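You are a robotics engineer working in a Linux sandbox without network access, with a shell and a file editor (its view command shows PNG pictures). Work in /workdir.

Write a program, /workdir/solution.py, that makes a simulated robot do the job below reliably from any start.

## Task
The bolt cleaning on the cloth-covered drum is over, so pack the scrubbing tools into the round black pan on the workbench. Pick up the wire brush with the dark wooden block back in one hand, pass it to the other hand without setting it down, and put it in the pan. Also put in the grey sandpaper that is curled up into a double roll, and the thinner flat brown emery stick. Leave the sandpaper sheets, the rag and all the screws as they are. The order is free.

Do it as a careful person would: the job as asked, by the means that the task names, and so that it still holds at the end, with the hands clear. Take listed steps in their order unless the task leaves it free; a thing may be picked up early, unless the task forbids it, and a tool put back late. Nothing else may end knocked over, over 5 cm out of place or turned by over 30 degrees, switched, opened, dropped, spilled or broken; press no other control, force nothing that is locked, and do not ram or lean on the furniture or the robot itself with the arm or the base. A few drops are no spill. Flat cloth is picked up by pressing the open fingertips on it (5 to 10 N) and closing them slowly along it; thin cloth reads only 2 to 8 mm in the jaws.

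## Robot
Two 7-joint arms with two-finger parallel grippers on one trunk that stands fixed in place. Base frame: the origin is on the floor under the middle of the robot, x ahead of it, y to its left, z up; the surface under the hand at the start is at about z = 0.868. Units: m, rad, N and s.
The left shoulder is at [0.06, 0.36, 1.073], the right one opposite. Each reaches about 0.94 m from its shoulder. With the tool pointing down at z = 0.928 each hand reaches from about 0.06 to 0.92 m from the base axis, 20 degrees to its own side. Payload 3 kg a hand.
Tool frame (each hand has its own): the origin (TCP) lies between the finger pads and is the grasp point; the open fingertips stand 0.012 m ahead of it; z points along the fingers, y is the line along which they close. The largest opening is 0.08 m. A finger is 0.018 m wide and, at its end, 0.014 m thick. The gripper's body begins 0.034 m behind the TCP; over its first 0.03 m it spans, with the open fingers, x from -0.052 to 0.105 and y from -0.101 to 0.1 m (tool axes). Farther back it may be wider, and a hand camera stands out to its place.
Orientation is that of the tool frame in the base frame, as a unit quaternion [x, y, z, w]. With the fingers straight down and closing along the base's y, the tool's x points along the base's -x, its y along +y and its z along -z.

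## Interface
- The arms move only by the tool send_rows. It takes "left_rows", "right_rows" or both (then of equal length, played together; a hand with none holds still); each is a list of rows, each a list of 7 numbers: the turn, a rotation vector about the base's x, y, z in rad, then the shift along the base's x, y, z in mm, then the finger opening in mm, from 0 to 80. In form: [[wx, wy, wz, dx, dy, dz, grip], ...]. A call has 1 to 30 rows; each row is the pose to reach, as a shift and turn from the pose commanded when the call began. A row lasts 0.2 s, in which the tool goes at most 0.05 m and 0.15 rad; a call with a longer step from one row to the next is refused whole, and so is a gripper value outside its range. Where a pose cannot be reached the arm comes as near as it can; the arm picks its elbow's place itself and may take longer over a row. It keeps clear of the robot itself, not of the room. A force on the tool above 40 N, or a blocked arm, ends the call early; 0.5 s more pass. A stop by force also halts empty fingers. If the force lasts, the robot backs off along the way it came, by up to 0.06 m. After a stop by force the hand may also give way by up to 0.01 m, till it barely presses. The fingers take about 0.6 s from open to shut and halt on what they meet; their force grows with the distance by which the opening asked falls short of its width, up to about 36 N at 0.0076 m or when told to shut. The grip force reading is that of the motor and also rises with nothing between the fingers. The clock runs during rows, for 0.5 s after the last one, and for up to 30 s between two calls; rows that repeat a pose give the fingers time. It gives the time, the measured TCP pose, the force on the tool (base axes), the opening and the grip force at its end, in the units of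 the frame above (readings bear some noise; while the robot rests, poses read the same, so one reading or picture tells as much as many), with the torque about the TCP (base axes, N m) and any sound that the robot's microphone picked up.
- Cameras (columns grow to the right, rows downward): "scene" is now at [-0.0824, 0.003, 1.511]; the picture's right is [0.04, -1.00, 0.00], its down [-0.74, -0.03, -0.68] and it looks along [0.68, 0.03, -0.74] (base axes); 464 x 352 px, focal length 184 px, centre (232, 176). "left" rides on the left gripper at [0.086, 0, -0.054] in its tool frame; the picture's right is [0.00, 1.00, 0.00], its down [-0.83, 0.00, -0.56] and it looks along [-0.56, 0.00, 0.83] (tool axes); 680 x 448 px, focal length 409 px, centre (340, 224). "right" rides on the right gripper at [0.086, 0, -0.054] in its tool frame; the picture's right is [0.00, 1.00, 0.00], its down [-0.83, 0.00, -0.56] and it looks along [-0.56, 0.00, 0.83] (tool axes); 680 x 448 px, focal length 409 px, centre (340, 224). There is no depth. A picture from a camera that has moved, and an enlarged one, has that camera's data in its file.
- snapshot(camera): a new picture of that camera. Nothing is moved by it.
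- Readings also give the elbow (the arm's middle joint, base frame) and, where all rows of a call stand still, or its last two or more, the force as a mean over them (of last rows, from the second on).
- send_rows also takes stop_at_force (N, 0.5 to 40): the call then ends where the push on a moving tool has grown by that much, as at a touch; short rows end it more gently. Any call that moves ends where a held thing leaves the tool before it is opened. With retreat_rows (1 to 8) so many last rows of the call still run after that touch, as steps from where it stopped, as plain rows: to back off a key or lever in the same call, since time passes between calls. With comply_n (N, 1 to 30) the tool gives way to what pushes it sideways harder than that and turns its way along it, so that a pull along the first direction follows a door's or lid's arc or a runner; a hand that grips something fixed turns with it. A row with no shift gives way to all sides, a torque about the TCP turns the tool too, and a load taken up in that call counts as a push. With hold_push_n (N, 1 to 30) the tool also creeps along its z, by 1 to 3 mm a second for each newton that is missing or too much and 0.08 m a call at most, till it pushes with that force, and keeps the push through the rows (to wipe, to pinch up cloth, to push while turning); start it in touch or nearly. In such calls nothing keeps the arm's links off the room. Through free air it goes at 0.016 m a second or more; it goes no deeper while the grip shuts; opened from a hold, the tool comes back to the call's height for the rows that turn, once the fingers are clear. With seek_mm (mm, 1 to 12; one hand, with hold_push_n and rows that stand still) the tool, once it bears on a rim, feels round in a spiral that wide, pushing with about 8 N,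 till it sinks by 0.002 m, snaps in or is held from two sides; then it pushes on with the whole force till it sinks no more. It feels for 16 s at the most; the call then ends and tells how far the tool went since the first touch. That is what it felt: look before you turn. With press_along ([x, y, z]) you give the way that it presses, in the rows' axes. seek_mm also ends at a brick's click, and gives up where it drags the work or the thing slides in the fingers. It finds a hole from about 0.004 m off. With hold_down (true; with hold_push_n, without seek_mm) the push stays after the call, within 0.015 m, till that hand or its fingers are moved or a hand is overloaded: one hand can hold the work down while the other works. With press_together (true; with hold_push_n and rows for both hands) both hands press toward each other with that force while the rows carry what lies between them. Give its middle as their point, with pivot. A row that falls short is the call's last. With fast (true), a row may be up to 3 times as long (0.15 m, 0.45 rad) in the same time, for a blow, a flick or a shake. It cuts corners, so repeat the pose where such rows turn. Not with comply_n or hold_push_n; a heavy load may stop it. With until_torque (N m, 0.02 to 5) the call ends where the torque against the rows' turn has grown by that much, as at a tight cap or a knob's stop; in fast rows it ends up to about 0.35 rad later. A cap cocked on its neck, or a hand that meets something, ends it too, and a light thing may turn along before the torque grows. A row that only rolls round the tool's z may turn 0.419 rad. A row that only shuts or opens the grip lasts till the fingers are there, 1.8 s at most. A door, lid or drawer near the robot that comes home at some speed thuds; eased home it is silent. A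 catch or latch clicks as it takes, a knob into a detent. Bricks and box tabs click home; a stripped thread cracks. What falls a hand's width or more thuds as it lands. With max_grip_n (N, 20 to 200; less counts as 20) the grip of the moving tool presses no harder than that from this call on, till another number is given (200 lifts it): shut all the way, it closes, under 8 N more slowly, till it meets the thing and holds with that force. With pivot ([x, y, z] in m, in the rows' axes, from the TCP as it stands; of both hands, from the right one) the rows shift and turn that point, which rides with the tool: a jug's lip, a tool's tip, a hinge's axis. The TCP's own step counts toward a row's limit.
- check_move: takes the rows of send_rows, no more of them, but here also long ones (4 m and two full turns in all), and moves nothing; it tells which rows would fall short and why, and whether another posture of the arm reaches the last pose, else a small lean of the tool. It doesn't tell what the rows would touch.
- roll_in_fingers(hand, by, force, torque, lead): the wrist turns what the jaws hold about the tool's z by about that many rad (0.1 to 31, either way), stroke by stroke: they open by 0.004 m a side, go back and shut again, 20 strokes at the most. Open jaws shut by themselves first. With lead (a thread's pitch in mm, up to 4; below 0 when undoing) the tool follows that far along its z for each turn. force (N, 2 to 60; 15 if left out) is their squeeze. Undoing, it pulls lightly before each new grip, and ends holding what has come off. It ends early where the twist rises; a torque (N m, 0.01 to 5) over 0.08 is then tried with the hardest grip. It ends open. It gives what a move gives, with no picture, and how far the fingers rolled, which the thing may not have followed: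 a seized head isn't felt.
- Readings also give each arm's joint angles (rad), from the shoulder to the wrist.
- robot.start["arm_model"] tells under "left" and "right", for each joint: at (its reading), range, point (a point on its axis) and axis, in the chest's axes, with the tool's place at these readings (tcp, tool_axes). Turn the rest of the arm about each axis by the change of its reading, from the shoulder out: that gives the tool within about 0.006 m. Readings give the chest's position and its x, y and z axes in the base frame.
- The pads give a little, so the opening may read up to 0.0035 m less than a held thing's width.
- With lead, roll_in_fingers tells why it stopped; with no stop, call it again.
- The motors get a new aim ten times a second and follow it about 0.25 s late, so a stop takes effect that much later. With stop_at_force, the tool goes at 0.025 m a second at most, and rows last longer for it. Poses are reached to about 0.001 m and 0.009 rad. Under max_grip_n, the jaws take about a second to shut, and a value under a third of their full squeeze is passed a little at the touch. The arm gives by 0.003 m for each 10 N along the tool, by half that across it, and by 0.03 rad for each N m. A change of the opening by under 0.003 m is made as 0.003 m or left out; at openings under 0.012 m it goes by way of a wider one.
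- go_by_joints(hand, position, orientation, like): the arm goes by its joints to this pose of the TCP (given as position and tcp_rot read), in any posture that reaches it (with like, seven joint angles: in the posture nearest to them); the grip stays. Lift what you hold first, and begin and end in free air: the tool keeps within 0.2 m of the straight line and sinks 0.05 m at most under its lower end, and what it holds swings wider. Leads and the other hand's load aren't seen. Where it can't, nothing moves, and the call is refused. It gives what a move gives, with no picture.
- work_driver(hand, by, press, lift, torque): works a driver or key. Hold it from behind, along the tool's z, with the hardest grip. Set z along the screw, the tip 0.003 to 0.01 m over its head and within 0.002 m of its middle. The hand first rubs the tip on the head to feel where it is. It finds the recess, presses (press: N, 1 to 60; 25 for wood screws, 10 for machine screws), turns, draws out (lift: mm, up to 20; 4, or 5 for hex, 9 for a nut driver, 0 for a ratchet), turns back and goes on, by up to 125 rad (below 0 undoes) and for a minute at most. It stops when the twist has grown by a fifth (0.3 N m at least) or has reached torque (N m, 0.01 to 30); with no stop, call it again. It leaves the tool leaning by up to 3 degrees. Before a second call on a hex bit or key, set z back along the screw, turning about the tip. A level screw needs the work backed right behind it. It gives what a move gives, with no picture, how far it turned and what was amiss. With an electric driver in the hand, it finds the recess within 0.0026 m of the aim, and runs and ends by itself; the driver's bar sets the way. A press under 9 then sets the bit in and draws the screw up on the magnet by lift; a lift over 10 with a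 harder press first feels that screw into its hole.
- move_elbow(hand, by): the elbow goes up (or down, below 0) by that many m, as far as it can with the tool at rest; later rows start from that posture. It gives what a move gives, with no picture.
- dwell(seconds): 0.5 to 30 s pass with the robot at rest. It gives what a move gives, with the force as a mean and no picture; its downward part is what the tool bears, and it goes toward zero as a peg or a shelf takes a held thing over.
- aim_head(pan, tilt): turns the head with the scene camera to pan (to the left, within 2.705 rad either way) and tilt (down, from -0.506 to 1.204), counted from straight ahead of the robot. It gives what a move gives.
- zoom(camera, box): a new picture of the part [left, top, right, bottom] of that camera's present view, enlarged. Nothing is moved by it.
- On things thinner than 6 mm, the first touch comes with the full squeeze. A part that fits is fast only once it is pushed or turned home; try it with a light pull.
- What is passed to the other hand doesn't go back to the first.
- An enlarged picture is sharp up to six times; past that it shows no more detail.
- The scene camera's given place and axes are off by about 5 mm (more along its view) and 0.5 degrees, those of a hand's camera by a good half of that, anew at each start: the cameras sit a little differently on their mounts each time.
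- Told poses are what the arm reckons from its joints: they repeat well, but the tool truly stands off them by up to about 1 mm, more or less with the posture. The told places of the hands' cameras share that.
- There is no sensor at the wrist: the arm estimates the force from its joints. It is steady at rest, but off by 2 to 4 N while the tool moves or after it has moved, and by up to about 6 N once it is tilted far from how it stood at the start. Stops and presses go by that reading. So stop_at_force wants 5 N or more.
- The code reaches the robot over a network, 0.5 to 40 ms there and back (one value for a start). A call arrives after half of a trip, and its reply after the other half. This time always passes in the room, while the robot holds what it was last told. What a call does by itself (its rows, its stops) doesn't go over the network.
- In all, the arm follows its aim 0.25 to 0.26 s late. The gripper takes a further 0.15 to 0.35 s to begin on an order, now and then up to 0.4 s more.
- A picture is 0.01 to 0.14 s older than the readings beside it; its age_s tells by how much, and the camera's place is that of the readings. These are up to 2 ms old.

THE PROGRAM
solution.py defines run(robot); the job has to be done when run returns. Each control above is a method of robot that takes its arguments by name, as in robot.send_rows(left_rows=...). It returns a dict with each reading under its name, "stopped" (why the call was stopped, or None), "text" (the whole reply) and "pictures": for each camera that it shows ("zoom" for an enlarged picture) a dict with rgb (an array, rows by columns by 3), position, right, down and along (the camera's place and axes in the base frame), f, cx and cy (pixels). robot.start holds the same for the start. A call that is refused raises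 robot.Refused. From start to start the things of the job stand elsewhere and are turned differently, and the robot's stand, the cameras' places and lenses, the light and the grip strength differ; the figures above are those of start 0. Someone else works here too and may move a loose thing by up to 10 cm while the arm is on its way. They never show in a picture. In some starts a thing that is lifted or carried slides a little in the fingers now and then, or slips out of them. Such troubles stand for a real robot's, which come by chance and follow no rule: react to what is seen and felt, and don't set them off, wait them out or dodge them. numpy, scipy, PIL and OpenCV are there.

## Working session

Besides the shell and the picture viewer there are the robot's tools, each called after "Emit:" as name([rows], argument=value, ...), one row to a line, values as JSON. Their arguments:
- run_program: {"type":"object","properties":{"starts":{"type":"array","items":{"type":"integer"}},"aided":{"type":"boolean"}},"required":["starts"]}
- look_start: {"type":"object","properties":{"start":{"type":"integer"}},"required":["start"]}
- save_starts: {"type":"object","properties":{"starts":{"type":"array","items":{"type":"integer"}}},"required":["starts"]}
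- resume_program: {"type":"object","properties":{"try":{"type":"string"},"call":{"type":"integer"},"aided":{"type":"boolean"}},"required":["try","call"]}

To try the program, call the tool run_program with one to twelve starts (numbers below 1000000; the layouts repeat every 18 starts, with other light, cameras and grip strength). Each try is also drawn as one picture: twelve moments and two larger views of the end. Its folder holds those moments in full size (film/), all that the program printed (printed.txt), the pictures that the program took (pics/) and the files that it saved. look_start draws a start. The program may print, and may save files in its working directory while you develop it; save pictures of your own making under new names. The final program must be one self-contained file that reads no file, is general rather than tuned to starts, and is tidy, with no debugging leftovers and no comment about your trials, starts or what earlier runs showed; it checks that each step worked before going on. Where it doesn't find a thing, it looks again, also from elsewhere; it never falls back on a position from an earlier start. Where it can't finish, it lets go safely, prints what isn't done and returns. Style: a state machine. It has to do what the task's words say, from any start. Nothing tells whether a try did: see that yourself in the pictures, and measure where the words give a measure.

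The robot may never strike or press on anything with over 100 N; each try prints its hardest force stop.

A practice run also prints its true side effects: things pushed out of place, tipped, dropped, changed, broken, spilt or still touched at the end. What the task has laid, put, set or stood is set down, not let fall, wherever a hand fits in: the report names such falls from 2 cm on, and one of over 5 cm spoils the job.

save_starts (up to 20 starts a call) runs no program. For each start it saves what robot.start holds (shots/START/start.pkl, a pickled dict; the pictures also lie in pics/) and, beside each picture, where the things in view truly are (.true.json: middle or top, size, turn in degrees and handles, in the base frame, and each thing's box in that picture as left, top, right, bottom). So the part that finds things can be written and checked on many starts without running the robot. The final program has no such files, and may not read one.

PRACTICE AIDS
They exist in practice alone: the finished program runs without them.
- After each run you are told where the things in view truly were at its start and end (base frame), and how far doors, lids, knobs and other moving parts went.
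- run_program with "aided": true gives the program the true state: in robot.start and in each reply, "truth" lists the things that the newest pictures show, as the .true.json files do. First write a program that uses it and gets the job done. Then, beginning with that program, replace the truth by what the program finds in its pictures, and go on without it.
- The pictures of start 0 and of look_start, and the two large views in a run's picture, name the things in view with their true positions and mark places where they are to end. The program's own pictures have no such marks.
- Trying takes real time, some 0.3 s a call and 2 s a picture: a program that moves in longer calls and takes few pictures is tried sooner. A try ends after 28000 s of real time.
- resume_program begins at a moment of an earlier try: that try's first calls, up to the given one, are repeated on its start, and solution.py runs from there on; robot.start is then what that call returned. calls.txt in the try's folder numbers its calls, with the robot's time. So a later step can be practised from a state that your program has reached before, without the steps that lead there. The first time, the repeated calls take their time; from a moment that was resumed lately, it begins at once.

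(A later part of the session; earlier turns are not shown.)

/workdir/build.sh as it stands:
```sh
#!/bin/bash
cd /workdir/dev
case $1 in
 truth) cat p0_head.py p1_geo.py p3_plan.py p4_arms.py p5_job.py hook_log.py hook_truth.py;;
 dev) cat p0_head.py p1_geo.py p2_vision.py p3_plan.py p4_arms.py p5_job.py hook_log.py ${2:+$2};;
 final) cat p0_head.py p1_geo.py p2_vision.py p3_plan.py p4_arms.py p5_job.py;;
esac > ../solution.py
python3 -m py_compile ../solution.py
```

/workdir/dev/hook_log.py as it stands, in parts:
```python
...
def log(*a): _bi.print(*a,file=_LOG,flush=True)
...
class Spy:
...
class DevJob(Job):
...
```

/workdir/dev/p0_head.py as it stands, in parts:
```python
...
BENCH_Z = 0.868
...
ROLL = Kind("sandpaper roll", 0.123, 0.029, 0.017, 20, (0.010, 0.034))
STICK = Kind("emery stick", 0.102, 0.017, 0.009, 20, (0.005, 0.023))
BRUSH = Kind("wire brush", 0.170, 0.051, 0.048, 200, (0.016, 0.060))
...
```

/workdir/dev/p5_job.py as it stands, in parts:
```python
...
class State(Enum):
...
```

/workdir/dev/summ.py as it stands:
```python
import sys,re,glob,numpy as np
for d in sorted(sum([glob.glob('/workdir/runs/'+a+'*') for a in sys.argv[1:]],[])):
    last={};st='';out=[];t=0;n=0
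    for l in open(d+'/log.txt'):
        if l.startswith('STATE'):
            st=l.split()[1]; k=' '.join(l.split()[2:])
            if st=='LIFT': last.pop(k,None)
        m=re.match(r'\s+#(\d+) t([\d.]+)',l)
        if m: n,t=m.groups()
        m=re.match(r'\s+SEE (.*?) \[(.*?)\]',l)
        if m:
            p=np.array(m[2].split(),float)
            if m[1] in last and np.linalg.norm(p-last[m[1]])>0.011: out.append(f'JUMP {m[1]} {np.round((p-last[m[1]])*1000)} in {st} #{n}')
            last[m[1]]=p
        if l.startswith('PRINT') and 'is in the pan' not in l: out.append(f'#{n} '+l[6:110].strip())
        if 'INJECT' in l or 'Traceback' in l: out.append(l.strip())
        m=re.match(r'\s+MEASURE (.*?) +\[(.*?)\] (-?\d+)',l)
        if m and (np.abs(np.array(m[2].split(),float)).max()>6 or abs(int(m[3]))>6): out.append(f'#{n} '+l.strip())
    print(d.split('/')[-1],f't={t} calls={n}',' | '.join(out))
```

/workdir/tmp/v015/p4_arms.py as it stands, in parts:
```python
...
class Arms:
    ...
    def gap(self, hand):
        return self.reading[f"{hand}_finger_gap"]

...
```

Emit:
run_program(starts=[203,300,301,302,303,304], aided=false)

```text
start 203: the program ran to its end; ended at 127 s after 76 calls; force stops 0; side effects: none; picture: runs/022_start203/film.png
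truly, at the start (base frame, m): wire brush middle [0.727, -0.128, 0.893], turned 12.0 degrees; black drain pan middle [0.677, 0.207, 0.901], turned 180.0 degrees; curled sandpaper roll middle [0.574, -0.029, 0.878], turned 87.0 degrees; rolled emery stick middle [0.698, -0.021, 0.874], turned -175.0 degrees; grey polishing rag middle [0.622, -0.197, 0.881], its own corners [[0.644, -0.253, 0.871], [0.675, -0.172, 0.875], [0.57, -0.185, 0.873], [0.597, -0.239, 0.878]], 99% lying open; orange fine sandpaper middle [0.565, -0.22, 0.872], its own corners [[0.614, -0.246, 0.869], [0.589, -0.165, 0.869], [0.527, -0.175, 0.888], [0.571, -0.303, 0.872]], 100% lying open; flange bolt middle [0.572, -0.157, 0.874], turned 172.0 degrees; threaded rod middle [0.606, -0.215, 0.871], turned 29.0 degrees; printed cover cloth middle [0.582, -0.235, 0.87], its own corners [[0.832, -0.411, 0.868], [0.783, -0.009, 0.869], [0.318, -0.083, 0.825], [0.423, -0.492, 0.834]], 95% lying open; cast alloy bracket middle [0.613, -0.154, 0.878], turned 154.0 degrees; hex bolt middle [0.546, -0.285, 0.872], turned 45.0 degrees; long bolt middle [0.538, -0.292, 0.872], turned -143.0 degrees; pan head screw middle [0.558, -0.306, 0.872], turned 51.0 degrees; hex bolt middle [0.525, -0.301, 0.873], turned -168.0 degrees; pan head screw middle [0.538, -0.321, 0.875], turned 105.0 degrees; yellow paper scrap middle [0.612, -0.121, 0.869], its own corners [[0.618, -0.135, 0.869], [0.628, -0.12, 0.869], [0.604, -0.109, 0.869], [0.598, -0.122, 0.869]], 100% lying open
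truly, at the end (base frame, m): wire brush middle [0.676, 0.216, 0.902], turned -6.0 degrees; black drain pan middle [0.675, 0.206, 0.901], turned 180.0 degrees; curled sandpaper roll middle [0.666, 0.161, 0.88], turned 169.0 degrees; rolled emery stick middle [0.685, 0.256, 0.877], turned 166.0 degrees; polish tin lid middle [0.607, 0.543, 0.889], turned 96.0 degrees; polish tin middle [0.607, 0.543, 0.878], turned 96.0 degrees; grease tin lid middle [0.605, 0.417, 0.889], turned 96.0 degrees; grease tin middle [0.605, 0.417, 0.878], turned 96.0 degrees; square screw tub middle [0.648, -0.378, 0.898], turned 101.0 degrees; flange bolt middle [0.533, -0.397, 0.873], turned 45.0 degrees; steel wash pan middle [0.662, 0.685, 0.898], turned 96.0 degrees; nylon chain guide middle [0.71, 0.417, 0.877], turned 176.0 degrees; pan head screw middle [0.521, -0.367, 0.875], turned 34.0 degrees; pan head screw middle [0.547, -0.346, 0.872], turned 137.0 degrees; long bolt middle [0.524, -0.354, 0.873], turned 21.0 degrees; pan head screw middle [0.528, -0.34, 0.875], turned -166.0 degrees
The emery stick is in the pan.
The sandpaper roll is in the pan.
The wire brush is in the pan.

start 300: the program ran to its end; ended at 158 s after 82 calls; force stops 0; side effects: none; picture: runs/022_start300/film.png
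truly, at the start (base frame, m): wire brush middle [0.748, -0.229, 0.893], turned 5.0 degrees; black drain pan middle [0.877, 0.063, 0.901], turned 127.0 degrees; curled sandpaper roll middle [0.537, -0.131, 0.877], turned -140.0 degrees; rolled emery stick middle [0.732, -0.119, 0.874], turned 178.0 degrees; flange bolt middle [0.591, -0.238, 0.874], turned 165.0 degrees; orange fine sandpaper middle [0.576, -0.301, 0.872], its own corners [[0.621, -0.332, 0.869], [0.607, -0.249, 0.869], [0.544, -0.251, 0.888], [0.572, -0.383, 0.872]], 100% lying open; grey polishing rag middle [0.635, -0.285, 0.881], its own corners [[0.65, -0.343, 0.871], [0.691, -0.267, 0.875], [0.585, -0.267, 0.873], [0.605, -0.323, 0.878]], 99% lying open; cast alloy bracket middle [0.631, -0.241, 0.878], turned 147.0 degrees; printed cover cloth middle [0.591, -0.318, 0.87], its own corners [[0.818, -0.522, 0.868], [0.818, -0.118, 0.869], [0.348, -0.134, 0.825], [0.401, -0.553, 0.834]], 95% lying open; threaded rod middle [0.617, -0.3, 0.871], turned 21.0 degrees; hex bolt middle [0.549, -0.363, 0.872], turned 38.0 degrees; long bolt middle [0.54, -0.369, 0.872], turned -150.0 degrees; yellow paper scrap middle [0.635, -0.208, 0.869], its own corners [[0.639, -0.223, 0.869], [0.651, -0.209, 0.869], [0.628, -0.195, 0.869], [0.621, -0.207, 0.869]], 100% lying open; hex bolt middle [0.526, -0.376, 0.873], turned -175.0 degrees; pan head screw middle [0.559, -0.385, 0.872], turned 44.0 degrees; pan head screw middle [0.537, -0.397, 0.875], turned 98.0 degrees
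truly, at the end (base frame, m): wire brush middle [0.878, 0.068, 0.899], turned -15.0 degrees; black drain pan middle [0.876, 0.062, 0.901], turned 126.0 degrees; curled sandpaper roll middle [0.86, 0.018, 0.88], turned 163.0 degrees; rolled emery stick middle [0.889, 0.1, 0.877], turned 164.0 degrees; square screw tub middle [0.639, -0.467, 0.898], turned 94.0 degrees; pan head screw middle [0.543, -0.423, 0.872], turned 130.0 degrees; polish tin lid middle [0.711, 0.452, 0.889], turned 89.0 degrees; pan head screw middle [0.54, -0.404, 0.872], turned 156.0 degrees; clip nut middle [0.557, -0.404, 0.871], turned 137.0 degrees; pan head screw middle [0.537, -0.397, 0.875], turned 98.0 degrees; long bolt middle [0.515, -0.402, 0.872], turned -100.0 degrees; polish tin middle [0.711, 0.452, 0.878], turned 89.0 degrees; pan head screw middle [0.559, -0.385, 0.872], turned 44.0 degrees; long bolt middle [0.474, -0.416, 0.876], turned 108.0 degrees; hex bolt middle [0.526, -0.376, 0.873], turned -175.0 degrees; long bolt middle [0.54, -0.369, 0.872], turned -150.0 degrees
The emery stick is in the pan.
The sandpaper roll is in the pan.
The wire brush is in the pan.

start 301: the program ran to its end; ended at 135 s after 78 calls; force stops 0; side effects: none; picture: runs/022_start301/film.png
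truly, at the start (base frame, m): wire brush middle [0.667, -0.212, 0.893], turned 4.0 degrees; black drain pan middle [0.749, 0.121, 0.901], turned 107.0 degrees; curled sandpaper roll middle [0.525, -0.112, 0.877], turned -34.0 degrees; rolled emery stick middle [0.653, -0.101, 0.874], turned 177.0 degrees; orange fine sandpaper middle [0.493, -0.28, 0.872], its own corners [[0.538, -0.312, 0.869], [0.525, -0.228, 0.869], [0.462, -0.229, 0.888], [0.487, -0.362, 0.872]], 100% lying open; hex bolt middle [0.465, -0.341, 0.872], turned 37.0 degrees; flange bolt middle [0.509, -0.217, 0.874], turned 163.0 degrees; printed cover cloth middle [0.508, -0.297, 0.87], its own corners [[0.73, -0.506, 0.868], [0.739, -0.102, 0.869], [0.268, -0.108, 0.825], [0.313, -0.528, 0.834]], 95% lying open; long bolt middle [0.456, -0.347, 0.872], turned -151.0 degrees; hex bolt middle [0.442, -0.353, 0.873], turned -176.0 degrees; grey polishing rag middle [0.553, -0.265, 0.881], its own corners [[0.566, -0.323, 0.871], [0.609, -0.248, 0.875], [0.503, -0.246, 0.873], [0.522, -0.303, 0.878]], 99% lying open; threaded rod middle [0.534, -0.28, 0.871], turned 20.0 degrees; pan head screw middle [0.474, -0.364, 0.872], turned 43.0 degrees; pan head screw middle [0.452, -0.375, 0.875], turned 97.0 degrees; cast alloy bracket middle [0.55, -0.221, 0.878], turned 146.0 degrees; flange bolt middle [0.422, -0.37, 0.873], turned -97.0 degrees
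truly, at the end (base frame, m): wire brush middle [0.75, 0.129, 0.9], turned -11.0 degrees; black drain pan middle [0.748, 0.121, 0.901], turned 107.0 degrees; curled sandpaper roll middle [0.735, 0.077, 0.88], turned -17.0 degrees; rolled emery stick middle [0.758, 0.169, 0.877], turned 161.0 degrees; polish tin lid middle [0.644, 0.47, 0.889], turned 88.0 degrees; square screw tub middle [0.552, -0.447, 0.898], turned 93.0 degrees; long bolt middle [0.651, -0.438, 0.874], turned 24.0 degrees; steel wash pan middle [0.719, 0.602, 0.898], turned 88.0 degrees; grease tin lid middle [0.624, 0.346, 0.889], turned 88.0 degrees; tan sandpaper strip middle [0.703, -0.412, 0.869], its own corners [[0.741, -0.411, 0.872], [0.736, -0.381, 0.869], [0.662, -0.412, 0.869], [0.674, -0.443, 0.869]], 100% lying open; grey sandpaper strip middle [0.693, -0.389, 0.869], its own corners [[0.753, -0.393, 0.873], [0.729, -0.346, 0.869], [0.633, -0.387, 0.869], [0.656, -0.429, 0.869]], 100% lying open; worn grey sandpaper middle [0.606, -0.317, 0.869], its own corners [[0.678, -0.32, 0.869], [0.654, -0.259, 0.869], [0.54, -0.317, 0.869], [0.55, -0.371, 0.869]], 100% lying open; long bolt middle [0.389, -0.393, 0.876], turned 107.0 degrees; nylon chain guide middle [0.728, 0.33, 0.877], turned 168.0 degrees; printed cover cloth middle [0.508, -0.297, 0.87], its own corners [[0.73, -0.506, 0.868], [0.74, -0.101, 0.87], [0.268, -0.108, 0.826], [0.313, -0.528, 0.834]], 95% lying open; grey polishing rag middle [0.553, -0.265, 0.881], its own corners [[0.566, -0.323, 0.871], [0.609, -0.248, 0.873], [0.503, -0.246, 0.873], [0.522, -0.303, 0.878]], 100% lying open
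The emery stick is in the pan.
The sandpaper roll is in the pan.
The wire brush is in the pan.

start 302: the program ran to its end; ended at 129 s after 80 calls; force stops 0; side effects: none; picture: runs/022_start302/film.png
truly, at the start (base frame, m): wire brush middle [0.649, -0.207, 0.893], turned 3.0 degrees; black drain pan middle [0.76, 0.1, 0.901], turned -80.0 degrees; curled sandpaper roll middle [0.445, -0.098, 0.877], turned 102.0 degrees; rolled emery stick middle [0.637, -0.097, 0.874], turned 176.0 degrees; orange fine sandpaper middle [0.474, -0.272, 0.872], its own corners [[0.517, -0.305, 0.869], [0.506, -0.221, 0.869], [0.443, -0.221, 0.888], [0.466, -0.354, 0.872]], 100% lying open; grey polishing rag middle [0.533, -0.258, 0.881], its own corners [[0.546, -0.317, 0.871], [0.59, -0.242, 0.875], [0.484, -0.238, 0.873], [0.502, -0.296, 0.878]], 99% lying open; printed cover cloth middle [0.488, -0.289, 0.87], its own corners [[0.706, -0.503, 0.868], [0.723, -0.099, 0.869], [0.252, -0.096, 0.825], [0.289, -0.517, 0.834]], 95% lying open; flange bolt middle [0.491, -0.21, 0.874], turned 162.0 degrees; threaded rod middle [0.515, -0.273, 0.871], turned 19.0 degrees; hex bolt middle [0.444, -0.332, 0.872], turned 36.0 degrees; cast alloy bracket middle [0.531, -0.214, 0.878], turned 145.0 degrees; long bolt middle [0.435, -0.338, 0.872], turned -152.0 degrees; hex bolt middle [0.421, -0.344, 0.873], turned -178.0 degrees; pan head screw middle [0.453, -0.355, 0.872], turned 41.0 degrees; pan head screw middle [0.431, -0.366, 0.875], turned 96.0 degrees; flange bolt middle [0.4, -0.361, 0.873], turned -98.0 degrees
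truly, at the end (base frame, m): wire brush middle [0.762, 0.107, 0.9], turned -13.0 degrees; black drain pan middle [0.76, 0.099, 0.901], turned -80.0 degrees; curled sandpaper roll middle [0.744, 0.056, 0.88], turned 162.0 degrees; rolled emery stick middle [0.776, 0.145, 0.877], turned 159.0 degrees; polish tin lid middle [0.639, 0.475, 0.889], turned 87.0 degrees; square screw tub middle [0.529, -0.44, 0.898], turned 92.0 degrees; polish tin middle [0.639, 0.475, 0.878], turned 87.0 degrees; long bolt middle [0.629, -0.434, 0.874], turned 23.0 degrees; steel wash pan middle [0.717, 0.606, 0.898], turned 87.0 degrees; grease tin lid middle [0.617, 0.351, 0.889], turned 87.0 degrees; tan sandpaper strip middle [0.681, -0.408, 0.869], its own corners [[0.719, -0.408, 0.872], [0.714, -0.378, 0.869], [0.64, -0.408, 0.869], [0.651, -0.438, 0.869]], 100% lying open; grease tin middle [0.617, 0.351, 0.878], turned 87.0 degrees; grey sandpaper strip middle [0.671, -0.385, 0.869], its own corners [[0.731, -0.39, 0.873], [0.708, -0.343, 0.869], [0.611, -0.382, 0.869], [0.634, -0.424, 0.869]], 100% lying open; worn grey sandpaper middle [0.585, -0.311, 0.869], its own corners [[0.657, -0.316, 0.869], [0.635, -0.254, 0.869], [0.52, -0.31, 0.869], [0.529, -0.365, 0.869]], 100% lying open; nylon chain guide middle [0.72, 0.333, 0.877], turned 167.0 degrees; printed cover cloth middle [0.488, -0.289, 0.87], its own corners [[0.706, -0.503, 0.868], [0.724, -0.098, 0.87], [0.252, -0.096, 0.825], [0.289, -0.517, 0.834]], 95% lying open
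The emery stick is in the pan.
The sandpaper roll is in the pan.
The wire brush is in the pan.

start 303: the program ran to its end; ended at 131 s after 79 calls; force stops 0; side effects: none; picture: runs/022_start303/film.png
truly, at the start (base frame, m): wire brush middle [0.738, -0.085, 0.893], turned 10.0 degrees; black drain pan middle [0.807, 0.216, 0.901], turned 109.0 degrees; curled sandpaper roll middle [0.513, -0.061, 0.877], turned 150.0 degrees; rolled emery stick middle [0.712, 0.023, 0.874], turned -176.0 degrees; flange bolt middle [0.522, -0.299, 0.877], turned 41.0 degrees; pan head screw middle [0.543, -0.271, 0.875], turned 103.0 degrees; pan head screw middle [0.532, -0.29, 0.875], turned -168.0 degrees; hex bolt middle [0.53, -0.251, 0.873], turned -170.0 degrees; pan head screw middle [0.547, -0.278, 0.872], turned 161.0 degrees; long bolt middle [0.543, -0.243, 0.872], turned -145.0 degrees; pan head screw middle [0.563, -0.257, 0.872], turned 49.0 degrees; flange bolt middle [0.512, -0.27, 0.873], turned -90.0 degrees; hex bolt middle [0.552, -0.236, 0.872], turned 43.0 degrees; long bolt middle [0.521, -0.278, 0.872], turned -95.0 degrees; pan head screw middle [0.497, -0.311, 0.88], turned 92.0 degrees; pan head screw middle [0.551, -0.296, 0.872], turned 135.0 degrees
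truly, at the end (base frame, m): wire brush middle [0.806, 0.226, 0.9], turned -4.0 degrees; black drain pan middle [0.805, 0.216, 0.901], turned 109.0 degrees; curled sandpaper roll middle [0.795, 0.171, 0.88], turned 170.0 degrees; rolled emery stick middle [0.811, 0.266, 0.877], turned 169.0 degrees; grease tin lid middle [0.634, 0.464, 0.889], turned 94.0 degrees; polish tin lid middle [0.64, 0.59, 0.889], turned 94.0 degrees; grease tin middle [0.634, 0.464, 0.878], turned 94.0 degrees; polish tin middle [0.64, 0.59, 0.878], turned 94.0 degrees; nylon chain guide middle [0.739, 0.46, 0.877], turned 174.0 degrees; square screw tub middle [0.65, -0.332, 0.898], turned 99.0 degrees; flange bolt middle [0.535, -0.347, 0.873], turned 44.0 degrees; pan head screw middle [0.524, -0.317, 0.875], turned 33.0 degrees; flange bolt middle [0.522, -0.299, 0.877], turned 41.0 degrees; pan head screw middle [0.551, -0.296, 0.872], turned 135.0 degrees; steel wash pan middle [0.7, 0.73, 0.898], turned 94.0 degrees; long bolt middle [0.528, -0.304, 0.873], turned 19.0 degrees
The emery stick is in the pan.
The sandpaper roll is in the pan.
The wire brush is in the pan.

start 304: the program ran to its end; ended at 145 s after 78 calls; force stops 0; side effects: none; picture: runs/022_start304/film.png
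truly, at the start (base frame, m): wire brush middle [0.759, -0.254, 0.893], turned 5.0 degrees; black drain pan middle [0.81, 0.054, 0.901], turned -112.0 degrees; curled sandpaper roll middle [0.533, -0.179, 0.877], turned 122.0 degrees; rolled emery stick middle [0.743, -0.144, 0.874], turned 178.0 degrees; flange bolt middle [0.601, -0.262, 0.874], turned 164.0 degrees; orange fine sandpaper middle [0.586, -0.325, 0.872], its own corners [[0.631, -0.356, 0.869], [0.617, -0.273, 0.869], [0.554, -0.275, 0.888], [0.581, -0.407, 0.872]], 100% lying open; cast alloy bracket middle [0.641, -0.265, 0.878], turned 147.0 degrees; printed cover cloth middle [0.6, -0.342, 0.87], its own corners [[0.826, -0.548, 0.868], [0.829, -0.143, 0.869], [0.358, -0.156, 0.826], [0.41, -0.576, 0.834]], 95% lying open; grey polishing rag middle [0.645, -0.309, 0.881], its own corners [[0.66, -0.367, 0.871], [0.701, -0.291, 0.875], [0.595, -0.291, 0.873], [0.615, -0.347, 0.878]], 99% lying open; hex bolt middle [0.559, -0.386, 0.872], turned 38.0 degrees; threaded rod middle [0.627, -0.324, 0.871], turned 21.0 degrees; long bolt middle [0.549, -0.392, 0.872], turned -150.0 degrees; hex bolt middle [0.535, -0.399, 0.873], turned -176.0 degrees; long bolt middle [0.473, -0.4, 0.873], turned 39.0 degrees; pan head screw middle [0.467, -0.414, 0.88], turned 31.0 degrees; pan head screw middle [0.467, -0.402, 0.872], turned 50.0 degrees
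truly, at the end (base frame, m): wire brush middle [0.815, 0.068, 0.899], turned -9.0 degrees; black drain pan middle [0.813, 0.053, 0.901], turned -112.0 degrees; curled sandpaper roll middle [0.8, 0.007, 0.88], turned 166.0 degrees; rolled emery stick middle [0.833, 0.102, 0.877], turned 163.0 degrees; square screw tub middle [0.647, -0.491, 0.898], turned 94.0 degrees; flange bolt middle [0.531, -0.495, 0.873], turned 38.0 degrees; pan head screw middle [0.523, -0.464, 0.875], turned 27.0 degrees; pan head screw middle [0.552, -0.446, 0.872], turned 130.0 degrees; pan head screw middle [0.533, -0.439, 0.875], turned -173.0 degrees; long bolt middle [0.528, -0.452, 0.873], turned 13.0 degrees; pan head screw middle [0.549, -0.428, 0.872], turned 156.0 degrees; clip nut middle [0.566, -0.428, 0.871], turned 137.0 degrees; pan head screw middle [0.546, -0.421, 0.875], turned 98.0 degrees; long bolt middle [0.524, -0.426, 0.872], turned -100.0 degrees; pan head screw middle [0.568, -0.409, 0.872], turned 43.0 degrees; hex bolt middle [0.535, -0.399, 0.873], turned -176.0 degrees
The emery stick is in the pan.
The sandpaper roll is in the pan.
The wire brush is in the pan.
```

```bash
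cd /workdir && python3 dev/summ.py 022; grep -h "GROUND\|ONCLOTH" runs/022*/log.txt | paste - - - - - - - -; grep -h PANCHECK runs/022*/log.txt | paste - - -; grep -h "STOP" runs/022*/log.txt | sed 's/q \[[^]]*\]//' | cut -c1-130; grep -c FIND_PAN runs/022*/log.txt
cat > dev/hook_drop.py <<'EOF'

# development only: opens the fingers once during a carry
DROP=@DROP@
class DropSpy(Spy):
    def __init__(s,r):
        Spy.__init__(s,r); s.rng=np.random.default_rng(int(np.asarray(r.start['pictures']['left']['rgb']).sum()))
        name,s.when,lo,hi=DROP[s.rng.integers(len(DROP))]; s.victim={'s':STICK,'r':ROLL,'b':BRUSH}[name]; s.value=s.rng.uniform(lo,hi); s.rows=0
    def send_rows(s,**k):
        a=s.job.arms
        for h,hold in a.holds.items():
            rows=k.get(h+'_rows')
            if hold.kind is s.victim and rows:
                for i,row in enumerate(rows):
                    s.rows+=1; p=a.aim[h][:3,3]+np.array(row[3:6])/1000
                    if (s.rows>s.value if s.when=='rows' else s.state is State.CARRY and np.linalg.norm(p[:2]-s.job.scene.pan)<s.value):
                        s.victim=None; log('INJECT drop',hold.kind.name,s.state.name,'at',np.round(p-[*s.job.scene.pan,BENCH_Z],3))
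                        Spy.send_rows(s,**{n:(v[:i+1] if n.endswith('rows') else v) for n,v in k.items()})
                        Spy.send_rows(s,**{h+'_rows':[[0]*6+[min(a.gap(h)*1000+12,80)]]*2})
                        return dict(Spy.send_rows(s,**{h+'_rows':[[0]*7]*8}),stopped='the held thing left the tool')
        return Spy.send_rows(s,**k)
def run(robot):
    spy=DropSpy(robot); job=DevJob(spy); spy.job=job
    try: job.run()
    except Exception: log(_tb.format_exc()); raise
EOF
cat > dev/mkdrop.sh <<'EOF'
#!/bin/bash
cd /workdir; sed "s/@DROP@/$1/" dev/hook_drop.py > dev/hook_tmp.py; ./build.sh dev hook_tmp.py
EOF
chmod +x dev/mkdrop.sh; dev/mkdrop.sh "[('s','pan',0.06,0.135),('r','pan',0.06,0.135)]"
```

```text
022_start203 t=127.2 calls=76 
022_start300 t=158.2 calls=82 
022_start301 t=134.7 calls=78 
022_start302 t=129.5 calls=80 
022_start303 t=130.8 calls=79 
022_start304 t=145.1 calls=78 
    ONCLOTH True	    GROUND 0.05	    ONCLOTH True	    GROUND 0.08	    ONCLOTH True	    GROUND 0.10	    ONCLOTH True	    GROUND 0.03
    ONCLOTH True	    GROUND 0.07	    ONCLOTH True	    GROUND 0.03	    ONCLOTH True	    GROUND 0.05	    ONCLOTH True	    GROUND 0.04
    ONCLOTH True	    GROUND 0.06	    ONCLOTH True	    GROUND 0.01	    ONCLOTH True	    GROUND 0.08	    ONCLOTH True	    GROUND 0.02
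    PANCHECK 1.00 0.19 [ 3. -1.]	    PANCHECK 0.90 0.19 [-1. -2.]	    PANCHECK 0.90 0.48 [-2.  1.]
    PANCHECK 1.00 0.22 [5. 6.]	    PANCHECK 1.00 0.19 [ 1. -1.]	    PANCHECK 1.00 0.43 [-1.  0.]
    PANCHECK 0.98 0.20 [6. 1.]	    PANCHECK 0.95 0.19 [ 1. -2.]	    PANCHECK 0.79 0.48 [-2.  2.]
    PANCHECK 1.00 0.19 [1. 1.]	    PANCHECK 0.75 0.19 [-2.  2.]	    PANCHECK 0.82 0.48 [-2.  0.]
    PANCHECK 1.00 0.19 [3. 0.]	    PANCHECK 0.99 0.22 [ 1. -2.]	    PANCHECK 1.00 0.40 [ 0. -1.]
    PANCHECK 1.00 0.19 [0. 4.]	    PANCHECK 0.86 0.16 [-1. -1.]	    PANCHECK 0.98 0.30 [ 0. -1.]
  #71 t120.5 l n7 [0.6604, 0.2168, 0.9154]  F [-0.5, -0.1, 2.2] gap 0.0512 38.0 STOP stopped in row 4 (left hand): the force on th
  #76 t146.6 l n8 [0.8485, 0.0759, 0.912]  F [-0.7, 0.2, -1.1] gap 0.051 27.4 STOP stopped in row 7 (left hand): the force on the 
  #73 t127.8 l n7 [0.7358, 0.1319, 0.9123]  F [-1.4, -0.8, 3.3] gap 0.0511 24.0 STOP stopped in row 5 (left hand): the force on th
  #75 t121.9 l n7 [0.7358, 0.1132, 0.91]  F [0.0, 0.6, 2.7] gap 0.051 36.0 STOP stopped in row 5 (left hand): the force on the too
  #74 t123.8 l n7 [0.7885, 0.2265, 0.9128]  F [0.8, 0.8, -3.0] gap 0.051 24.2 STOP stopped in row 4 (left hand): the force on the 
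  #73 t134.6 l n7 [0.7981, 0.0644, 0.9175]  F [-0.3, 1.4, -2.1] gap 0.0512 41.6 STOP stopped in row 4 (left hand): the force on th
runs/022_start203/log.txt:0
runs/022_start300/log.txt:0
runs/022_start301/log.txt:0
runs/022_start302/log.txt:0
runs/022_start303/log.txt:0
runs/022_start304/log.txt:0
```

Emit:
run_program(starts=[305,306,307,308,310,311], aided=true)

```text
start 305: the program ran to its end; ended at 167 s after 86 calls; force stops 0; side effects: curled sandpaper roll was let fall 4 cm into its place; picture: runs/023_start305/film.png
truly, at the start (base frame, m): wire brush middle [0.826, -0.334, 0.893], turned 4.0 degrees; black drain pan middle [0.801, 0.014, 0.901], turned 88.0 degrees; curled sandpaper roll middle [0.524, -0.374, 0.877], turned 0.0 degrees; rolled emery stick middle [0.812, -0.224, 0.874], turned 177.0 degrees; brake pad pin middle [0.485, -0.425, 0.872], turned 156.0 degrees; red trim screw middle [0.519, -0.453, 0.873], turned 109.0 degrees; fairing screw middle [0.496, -0.455, 0.875], turned 86.0 degrees; flange bolt middle [0.516, -0.47, 0.876], turned 60.0 degrees; pan head screw middle [0.514, -0.481, 0.878], turned -132.0 degrees; fairing screw middle [0.498, -0.476, 0.876], turned 95.0 degrees; flange bolt middle [0.512, -0.479, 0.874], turned 123.0 degrees; pan head screw middle [0.533, -0.491, 0.88], turned 30.0 degrees; long bolt middle [0.539, -0.477, 0.873], turned 39.0 degrees; pan head screw middle [0.532, -0.479, 0.872], turned 49.0 degrees; flange bolt middle [0.498, -0.494, 0.874], turned -104.0 degrees; flange bolt middle [0.525, -0.497, 0.874], turned -5.0 degrees
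truly, at the end (base frame, m): wire brush middle [0.797, 0.002, 0.908], turned 166.0 degrees; black drain pan middle [0.801, 0.014, 0.901], turned 88.0 degrees; curled sandpaper roll middle [0.809, -0.006, 0.88], turned -95.0 degrees; rolled emery stick middle [0.828, 0.065, 0.877], turned 155.0 degrees; pan head screw middle [0.562, -0.533, 0.88], turned 86.0 degrees; flange bolt middle [0.588, -0.524, 0.877], turned 35.0 degrees; pan head screw middle [0.568, -0.535, 0.876], turned -34.0 degrees; pan head screw middle [0.539, -0.546, 0.878], turned 102.0 degrees; pan head screw middle [0.599, -0.517, 0.875], turned -174.0 degrees; pan head screw middle [0.533, -0.491, 0.88], turned 30.0 degrees; pan head screw middle [0.588, -0.542, 0.875], turned 26.0 degrees; long bolt middle [0.548, -0.517, 0.876], turned 107.0 degrees; pan head screw middle [0.57, -0.529, 0.874], turned -85.0 degrees; flange bolt middle [0.572, -0.544, 0.874], turned -65.0 degrees; flange bolt middle [0.573, -0.517, 0.873], turned -98.0 degrees; long bolt middle [0.593, -0.53, 0.873], turned 13.0 degrees
carry: the sandpaper roll left the right hand
The emery stick is in the pan.
Not done: the sandpaper roll fell into the pan and could not be taken up and set down.
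The wire brush is in the pan.

start 306: the program ran to its end; ended at 154 s after 83 calls; force stops 0; side effects: rolled emery stick was let fall 4 cm into its place; picture: runs/023_start306/film.png
truly, at the start (base frame, m): wire brush middle [0.696, -0.099, 0.893], turned 2.0 degrees; black drain pan middle [0.775, 0.176, 0.901], turned -111.0 degrees; curled sandpaper roll middle [0.538, 0.002, 0.877], turned 177.0 degrees; rolled emery stick middle [0.685, 0.011, 0.874], turned 176.0 degrees; grey polishing rag middle [0.581, -0.15, 0.881], its own corners [[0.593, -0.208, 0.871], [0.637, -0.134, 0.875], [0.532, -0.129, 0.873], [0.549, -0.187, 0.878]], 99% lying open; threaded rod middle [0.562, -0.164, 0.871], turned 19.0 degrees; printed cover cloth middle [0.535, -0.18, 0.87], its own corners [[0.752, -0.395, 0.868], [0.771, 0.009, 0.869], [0.3, 0.014, 0.825], [0.335, -0.407, 0.834]], 95% lying open; orange fine sandpaper middle [0.521, -0.163, 0.872], its own corners [[0.564, -0.196, 0.869], [0.554, -0.113, 0.869], [0.491, -0.112, 0.888], [0.513, -0.245, 0.872]], 100% lying open; cast alloy bracket middle [0.579, -0.105, 0.878], turned 145.0 degrees; flange bolt middle [0.538, -0.101, 0.874], turned 162.0 degrees; worn grey sandpaper middle [0.632, -0.203, 0.869], its own corners [[0.705, -0.208, 0.869], [0.682, -0.146, 0.869], [0.567, -0.202, 0.869], [0.576, -0.256, 0.869]], 100% lying open; square screw tub middle [0.576, -0.332, 0.898], turned 92.0 degrees; yellow paper scrap middle [0.584, -0.073, 0.869], its own corners [[0.587, -0.088, 0.869], [0.6, -0.074, 0.869], [0.578, -0.059, 0.869], [0.57, -0.071, 0.869]], 100% lying open; long bolt middle [0.675, -0.326, 0.874], turned 22.0 degrees; grey sandpaper strip middle [0.718, -0.277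, 0.869], its own corners [[0.778, -0.283, 0.874], [0.755, -0.235, 0.869], [0.658, -0.273, 0.869], [0.68, -0.316, 0.869]], 100% lying open; tan sandpaper strip middle [0.728, -0.3, 0.869], its own corners [[0.766, -0.301, 0.872], [0.761, -0.271, 0.869], [0.686, -0.3, 0.869], [0.697, -0.33, 0.869]], 100% lying open
truly, at the end (base frame, m): wire brush middle [0.772, 0.164, 0.9], turned 169.0 degrees; black drain pan middle [0.774, 0.177, 0.901], turned -110.0 degrees; curled sandpaper roll middle [0.784, 0.222, 0.881], turned 163.0 degrees; rolled emery stick middle [0.746, 0.085, 0.938], turned 164.0 degrees; grease tin lid middle [0.667, 0.459, 0.889], turned 87.0 degrees; polish tin lid middle [0.689, 0.583, 0.889], turned 87.0 degrees; grease tin middle [0.667, 0.459, 0.878], turned 87.0 degrees; polish tin middle [0.689, 0.583, 0.878], turned 87.0 degrees; square screw tub middle [0.576, -0.332, 0.898], turned 92.0 degrees; nylon chain guide middle [0.77, 0.441, 0.877], turned 167.0 degrees; long bolt middle [0.675, -0.326, 0.874], turned 22.0 degrees; steel wash pan middle [0.768, 0.713, 0.898], turned 87.0 degrees; tan sandpaper strip middle [0.728, -0.3, 0.869], its own corners [[0.766, -0.301, 0.872], [0.761, -0.271, 0.869], [0.686, -0.3, 0.869], [0.697, -0.33, 0.869]], 100% lying open; grey sandpaper strip middle [0.718, -0.277, 0.869], its own corners [[0.778, -0.283, 0.874], [0.755, -0.235, 0.869], [0.658, -0.273, 0.869], [0.68, -0.316, 0.869]], 100% lying open; alloy brake lever middle [0.884, 0.528, 0.874], turned 95.0 degrees; worn grey sandpaper middle [0.632, -0.203, 0.869], its own corners [[0.705, -0.208, 0.869], [0.682, -0.146, 0.869], [0.567, -0.202, 0.869], [0.576, -0.256, 0.869]], 100% lying open
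carry: the emery stick left the left hand
approach: there is no room to grasp the emery stick
approach: there is no room to grasp the emery stick
Not done: the emery stick is not in the pan.
The sandpaper roll is in the pan.
The wire brush is in the pan.

start 307: the program ran to its end; ended at 151 s after 76 calls; force stops 0; side effects: sandpaper scroll was dropped, not set down; curled sandpaper roll was let fall 9 cm into its place; picture: runs/023_start307/film.png
truly, at the start (base frame, m): wire brush middle [0.731, -0.246, 0.893], turned 6.0 degrees; black drain pan middle [0.84, 0.109, 0.901], turned 85.0 degrees; curled sandpaper roll middle [0.511, -0.16, 0.878], turned -56.0 degrees; rolled emery stick middle [0.713, -0.137, 0.874], turned 180.0 degrees; grease tin lid middle [0.665, 0.309, 0.889], turned 90.0 degrees; grease tin middle [0.665, 0.309, 0.878], turned 90.0 degrees; nylon chain guide middle [0.769, 0.297, 0.877], turned 170.0 degrees; flange bolt middle [0.574, -0.259, 0.874], turned 166.0 degrees; orange fine sandpaper middle [0.561, -0.322, 0.872], its own corners [[0.606, -0.352, 0.869], [0.59, -0.269, 0.869], [0.527, -0.273, 0.888], [0.558, -0.404, 0.872]], 100% lying open; cast alloy bracket middle [0.614, -0.26, 0.878], turned 148.0 degrees; grey polishing rag middle [0.619, -0.304, 0.881], its own corners [[0.635, -0.362, 0.871], [0.675, -0.285, 0.875], [0.569, -0.287, 0.873], [0.59, -0.344, 0.878]], 99% lying open; printed cover cloth middle [0.575, -0.338, 0.87], its own corners [[0.806, -0.538, 0.868], [0.798, -0.134, 0.869], [0.328, -0.159, 0.826], [0.391, -0.577, 0.834]], 95% lying open; threaded rod middle [0.601, -0.32, 0.871], turned 23.0 degrees; hex bolt middle [0.535, -0.384, 0.872], turned 39.0 degrees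; long bolt middle [0.526, -0.39, 0.872], turned -149.0 degrees; hex bolt middle [0.512, -0.397, 0.873], turned -174.0 degrees
truly, at the end (base frame, m): wire brush middle [0.844, 0.124, 0.902], turned -12.0 degrees; black drain pan middle [0.84, 0.108, 0.901], turned 85.0 degrees; curled sandpaper roll middle [0.809, 0.073, 0.884], turned -43.0 degrees; rolled emery stick middle [0.83, 0.049, 0.877], turned 170.0 degrees; square screw tub middle [0.626, -0.486, 0.898], turned 95.0 degrees; polish tin lid middle [0.68, 0.434, 0.889], turned 90.0 degrees; pan head screw middle [0.53, -0.444, 0.872], turned 131.0 degrees; clip nut middle [0.543, -0.425, 0.871], turned 138.0 degrees; pan head screw middle [0.527, -0.426, 0.872], turned 157.0 degrees; pan head screw middle [0.523, -0.419, 0.875], turned 99.0 degrees; polish tin middle [0.68, 0.434, 0.878], turned 90.0 degrees; pan head screw middle [0.545, -0.406, 0.872], turned 45.0 degrees; long bolt middle [0.526, -0.39, 0.872], turned -149.0 degrees; hex bolt middle [0.535, -0.384, 0.872], turned 39.0 degrees; long bolt middle [0.725, -0.474, 0.874], turned 26.0 degrees; steel wash pan middle [0.749, 0.569, 0.898], turned 90.0 degrees
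carry: the sandpaper roll left the left hand
The emery stick is in the pan.
Not done: the sandpaper roll fell into the pan and could not be taken up and set down.
The wire brush is in the pan.

start 308: the program ran to its end; ended at 176 s after 107 calls; force stops 0; side effects: none; picture: runs/023_start308/film.png
truly, at the start (base frame, m): wire brush middle [0.663, -0.147, 0.893], turned 7.0 degrees; black drain pan middle [0.614, 0.216, 0.901], turned 94.0 degrees; curled sandpaper roll middle [0.436, -0.048, 0.878], turned 166.0 degrees; rolled emery stick middle [0.642, -0.038, 0.874], turned -179.0 degrees; grey polishing rag middle [0.552, -0.207, 0.881], its own corners [[0.569, -0.265, 0.871], [0.607, -0.187, 0.875], [0.501, -0.191, 0.873], [0.523, -0.247, 0.878]], 99% lying open; worn grey sandpaper middle [0.608, -0.256, 0.869], its own corners [[0.68, -0.255, 0.869], [0.653, -0.195, 0.869], [0.543, -0.26, 0.869], [0.556, -0.314, 0.869]], 100% lying open; cast alloy bracket middle [0.546, -0.163, 0.878], turned 149.0 degrees; printed cover cloth middle [0.509, -0.242, 0.87], its own corners [[0.744, -0.437, 0.868], [0.728, -0.033, 0.869], [0.258, -0.068, 0.826], [0.329, -0.485, 0.834]], 95% lying open; orange fine sandpaper middle [0.494, -0.226, 0.872], its own corners [[0.54, -0.255, 0.869], [0.522, -0.173, 0.869], [0.459, -0.178, 0.888], [0.493, -0.308, 0.872]], 100% lying open; yellow paper scrap middle [0.548, -0.131, 0.869], its own corners [[0.553, -0.146, 0.869], [0.564, -0.131, 0.869], [0.541, -0.118, 0.869], [0.534, -0.13, 0.869]], 100% lying open; grease tin lid middle [0.586, 0.406, 0.889], turned 91.0 degrees; square screw tub middle [0.563, -0.389, 0.898], turned 97.0 degrees; grey sandpaper strip middle [0.7, -0.322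, 0.869], its own corners [[0.76, -0.323, 0.874], [0.733, -0.277, 0.869], [0.639, -0.324, 0.869], [0.666, -0.365, 0.869]], 100% lying open; long bolt middle [0.661, -0.374, 0.874], turned 27.0 degrees; grease tin middle [0.586, 0.406, 0.878], turned 91.0 degrees; tan sandpaper strip middle [0.711, -0.345, 0.869], its own corners [[0.749, -0.342, 0.872], [0.742, -0.312, 0.869], [0.67, -0.348, 0.869], [0.684, -0.377, 0.869]], 100% lying open
truly, at the end (base frame, m): wire brush middle [0.619, 0.229, 0.9], turned -6.0 degrees; black drain pan middle [0.617, 0.215, 0.901], turned 93.0 degrees; curled sandpaper roll middle [0.603, 0.17, 0.88], turned 164.0 degrees; rolled emery stick middle [0.631, 0.265, 0.877], turned 166.0 degrees; polish tin lid middle [0.597, 0.532, 0.889], turned 91.0 degrees; polish tin middle [0.597, 0.532, 0.878], turned 91.0 degrees; grease tin lid middle [0.586, 0.406, 0.889], turned 91.0 degrees; square screw tub middle [0.563, -0.389, 0.898], turned 97.0 degrees; grease tin middle [0.586, 0.406, 0.878], turned 91.0 degrees; steel wash pan middle [0.664, 0.669, 0.898], turned 91.0 degrees; nylon chain guide middle [0.69, 0.397, 0.877], turned 171.0 degrees; long bolt middle [0.661, -0.374, 0.874], turned 27.0 degrees; alloy brake lever middle [0.796, 0.494, 0.874], turned 99.0 degrees; tan sandpaper strip middle [0.711, -0.345, 0.869], its own corners [[0.749, -0.342, 0.872], [0.742, -0.312, 0.869], [0.67, -0.348, 0.869], [0.684, -0.377, 0.869]], 100% lying open; grey sandpaper strip middle [0.7, -0.322, 0.869], its own corners [[0.76, -0.323, 0.874], [0.733, -0.277, 0.869], [0.639, -0.324, 0.869], [0.666, -0.365, 0.869]], 100% lying open; worn grey sandpaper middle [0.608, -0.256, 0.869], its own corners [[0.68, -0.255, 0.869], [0.653, -0.195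, 0.869], [0.542, -0.26, 0.869], [0.556, -0.314, 0.869]], 100% lying open
carry: the emery stick left the left hand
The emery stick is in the pan.
The sandpaper roll is in the pan.
The wire brush is in the pan.

start 310: the program ran to its end; ended at 160 s after 97 calls; force stops 0; side effects: none; picture: runs/023_start310/film.png
truly, at the start (base frame, m): wire brush middle [0.674, -0.21, 0.893], turned 5.0 degrees; black drain pan middle [0.761, 0.082, 0.901], turned 40.0 degrees; curled sandpaper roll middle [0.38, -0.227, 0.877], turned 148.0 degrees; rolled emery stick middle [0.658, -0.1, 0.874], turned 179.0 degrees; square screw tub middle [0.565, -0.448, 0.898], turned 94.0 degrees; pan head screw middle [0.485, -0.367, 0.872], turned 44.0 degrees; clip nut middle [0.483, -0.385, 0.871], turned 137.0 degrees; pan head screw middle [0.469, -0.404, 0.872], turned 130.0 degrees; long bolt middle [0.466, -0.35, 0.872], turned -150.0 degrees; hex bolt middle [0.475, -0.344, 0.872], turned 38.0 degrees; printed cover cloth middle [0.517, -0.299, 0.87], its own corners [[0.744, -0.503, 0.868], [0.744, -0.099, 0.869], [0.274, -0.116, 0.826], [0.328, -0.534, 0.834]], 95% lying open; grey polishing rag middle [0.561, -0.266, 0.881], its own corners [[0.576, -0.324, 0.871], [0.617, -0.248, 0.875], [0.511, -0.248, 0.873], [0.531, -0.305, 0.878]], 99% lying open; orange fine sandpaper middle [0.502, -0.282, 0.872], its own corners [[0.547, -0.313, 0.869], [0.532, -0.23, 0.869], [0.47, -0.233, 0.888], [0.498, -0.364, 0.872]], 100% lying open; threaded rod middle [0.543, -0.281, 0.871], turned 22.0 degrees; worn grey sandpaper middle [0.615, -0.317, 0.869], its own corners [[0.688, -0.319, 0.869], [0.663, -0.257, 0.869], [0.55, -0.318, 0.869], [0.561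, -0.373, 0.869]], 100% lying open; grease tin lid middle [0.619, 0.346, 0.889], turned 89.0 degrees
truly, at the end (base frame, m): wire brush middle [0.762, 0.094, 0.899], turned -18.0 degrees; black drain pan middle [0.759, 0.082, 0.901], turned 40.0 degrees; curled sandpaper roll middle [0.771, 0.128, 0.884], turned 164.0 degrees; rolled emery stick middle [0.774, 0.14, 0.877], turned 164.0 degrees; polish tin lid middle [0.636, 0.471, 0.889], turned 89.0 degrees; square screw tub middle [0.565, -0.448, 0.898], turned 94.0 degrees; polish tin middle [0.636, 0.471, 0.878], turned 89.0 degrees; long bolt middle [0.664, -0.437, 0.874], turned 25.0 degrees; steel wash pan middle [0.708, 0.605, 0.898], turned 89.0 degrees; grease tin lid middle [0.619, 0.346, 0.889], turned 89.0 degrees; grease tin middle [0.619, 0.346, 0.878], turned 89.0 degrees; tan sandpaper strip middle [0.715, -0.41, 0.869], its own corners [[0.753, -0.408, 0.872], [0.747, -0.378, 0.869], [0.674, -0.411, 0.869], [0.686, -0.441, 0.869]], 100% lying open; grey sandpaper strip middle [0.704, -0.387, 0.869], its own corners [[0.764, -0.39, 0.874], [0.74, -0.343, 0.869], [0.644, -0.386, 0.869], [0.669, -0.428, 0.869]], 100% lying open; worn grey sandpaper middle [0.615, -0.317, 0.869], its own corners [[0.688, -0.319, 0.869], [0.663, -0.257, 0.869], [0.55, -0.318, 0.869], [0.561, -0.373, 0.869]], 100% lying open; nylon chain guide middle [0.723, 0.333, 0.877], turned 169.0 degrees; printed cover cloth middle [0.517, -0.299, 0.87], its own corners [[0.744, -0.503, 0.868], [0.744, -0.098, 0.868], [0.274, -0.116, 0.825], [0.328, -0.535, 0.834]], 95% lying open
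carry: the sandpaper roll left the left hand
The emery stick is in the pan.
The sandpaper roll is in the pan.
The wire brush is in the pan.

start 311: the program ran to its end; ended at 261 s after 139 calls; force stops 0; side effects: sandpaper scroll was dropped, not set down; curled sandpaper roll was let fall 8 cm into its place; picture: runs/023_start311/film.png
truly, at the start (base frame, m): wire brush middle [0.727, -0.128, 0.893], turned 12.0 degrees; black drain pan middle [0.677, 0.207, 0.901], turned 180.0 degrees; curled sandpaper roll middle [0.574, -0.029, 0.878], turned 87.0 degrees; rolled emery stick middle [0.698, -0.021, 0.874], turned -175.0 degrees; grease tin lid middle [0.605, 0.417, 0.889], turned 96.0 degrees; grease tin middle [0.605, 0.417, 0.878], turned 96.0 degrees; grey polishing rag middle [0.622, -0.197, 0.881], its own corners [[0.644, -0.253, 0.871], [0.675, -0.172, 0.875], [0.57, -0.185, 0.873], [0.597, -0.239, 0.878]], 99% lying open; threaded rod middle [0.606, -0.215, 0.871], turned 29.0 degrees; orange fine sandpaper middle [0.565, -0.22, 0.872], its own corners [[0.614, -0.246, 0.869], [0.589, -0.165, 0.869], [0.527, -0.175, 0.888], [0.571, -0.303, 0.872]], 100% lying open; printed cover cloth middle [0.582, -0.235, 0.87], its own corners [[0.832, -0.411, 0.868], [0.783, -0.009, 0.869], [0.318, -0.083, 0.825], [0.423, -0.492, 0.834]], 95% lying open; cast alloy bracket middle [0.613, -0.154, 0.878], turned 154.0 degrees; pan head screw middle [0.558, -0.306, 0.872], turned 51.0 degrees; flange bolt middle [0.572, -0.157, 0.874], turned 172.0 degrees; worn grey sandpaper middle [0.682, -0.241, 0.869], its own corners [[0.754, -0.234, 0.869], [0.722, -0.176, 0.869], [0.617, -0.251, 0.869], [0.635, -0.303, 0.869]], 100%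 lying open; square screw tub middle [0.648, -0.378, 0.898], turned 101.0 degrees; clip nut middle [0.559, -0.325, 0.871], turned 144.0 degrees
truly, at the end (base frame, m): wire brush middle [0.675, 0.196, 0.902], turned 174.0 degrees; black drain pan middle [0.675, 0.207, 0.901], turned 180.0 degrees; curled sandpaper roll middle [0.665, 0.072, 0.874], turned 161.0 degrees; rolled emery stick middle [0.685, 0.253, 0.877], turned 166.0 degrees; polish tin lid middle [0.607, 0.543, 0.889], turned 96.0 degrees; polish tin middle [0.607, 0.543, 0.878], turned 96.0 degrees; grease tin lid middle [0.605, 0.417, 0.889], turned 96.0 degrees; grease tin middle [0.605, 0.417, 0.878], turned 96.0 degrees; square screw tub middle [0.648, -0.378, 0.898], turned 101.0 degrees; flange bolt middle [0.533, -0.397, 0.873], turned 45.0 degrees; steel wash pan middle [0.662, 0.685, 0.898], turned 96.0 degrees; nylon chain guide middle [0.71, 0.417, 0.877], turned 176.0 degrees; pan head screw middle [0.521, -0.367, 0.875], turned 34.0 degrees; pan head screw middle [0.547, -0.346, 0.872], turned 137.0 degrees; long bolt middle [0.524, -0.354, 0.873], turned 21.0 degrees; pan head screw middle [0.528, -0.34, 0.875], turned -166.0 degrees
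carry: the sandpaper roll left the left hand
grasp: the hand met something above the sandpaper roll
grasp: the hand met something above the sandpaper roll
grasp: the hand met something above the sandpaper roll
grasp: the hand met something above the sandpaper roll
grasp: the hand met something above the sandpaper roll
grasp: the hand met something above the sandpaper roll
grasp: the hand met something above the sandpaper roll
grasp: the hand met something above the sandpaper roll
grasp: the hand met something above the sandpaper roll
The emery stick is in the pan.
Not done: the sandpaper roll is not in the pan.
The wire brush is in the pan.
```

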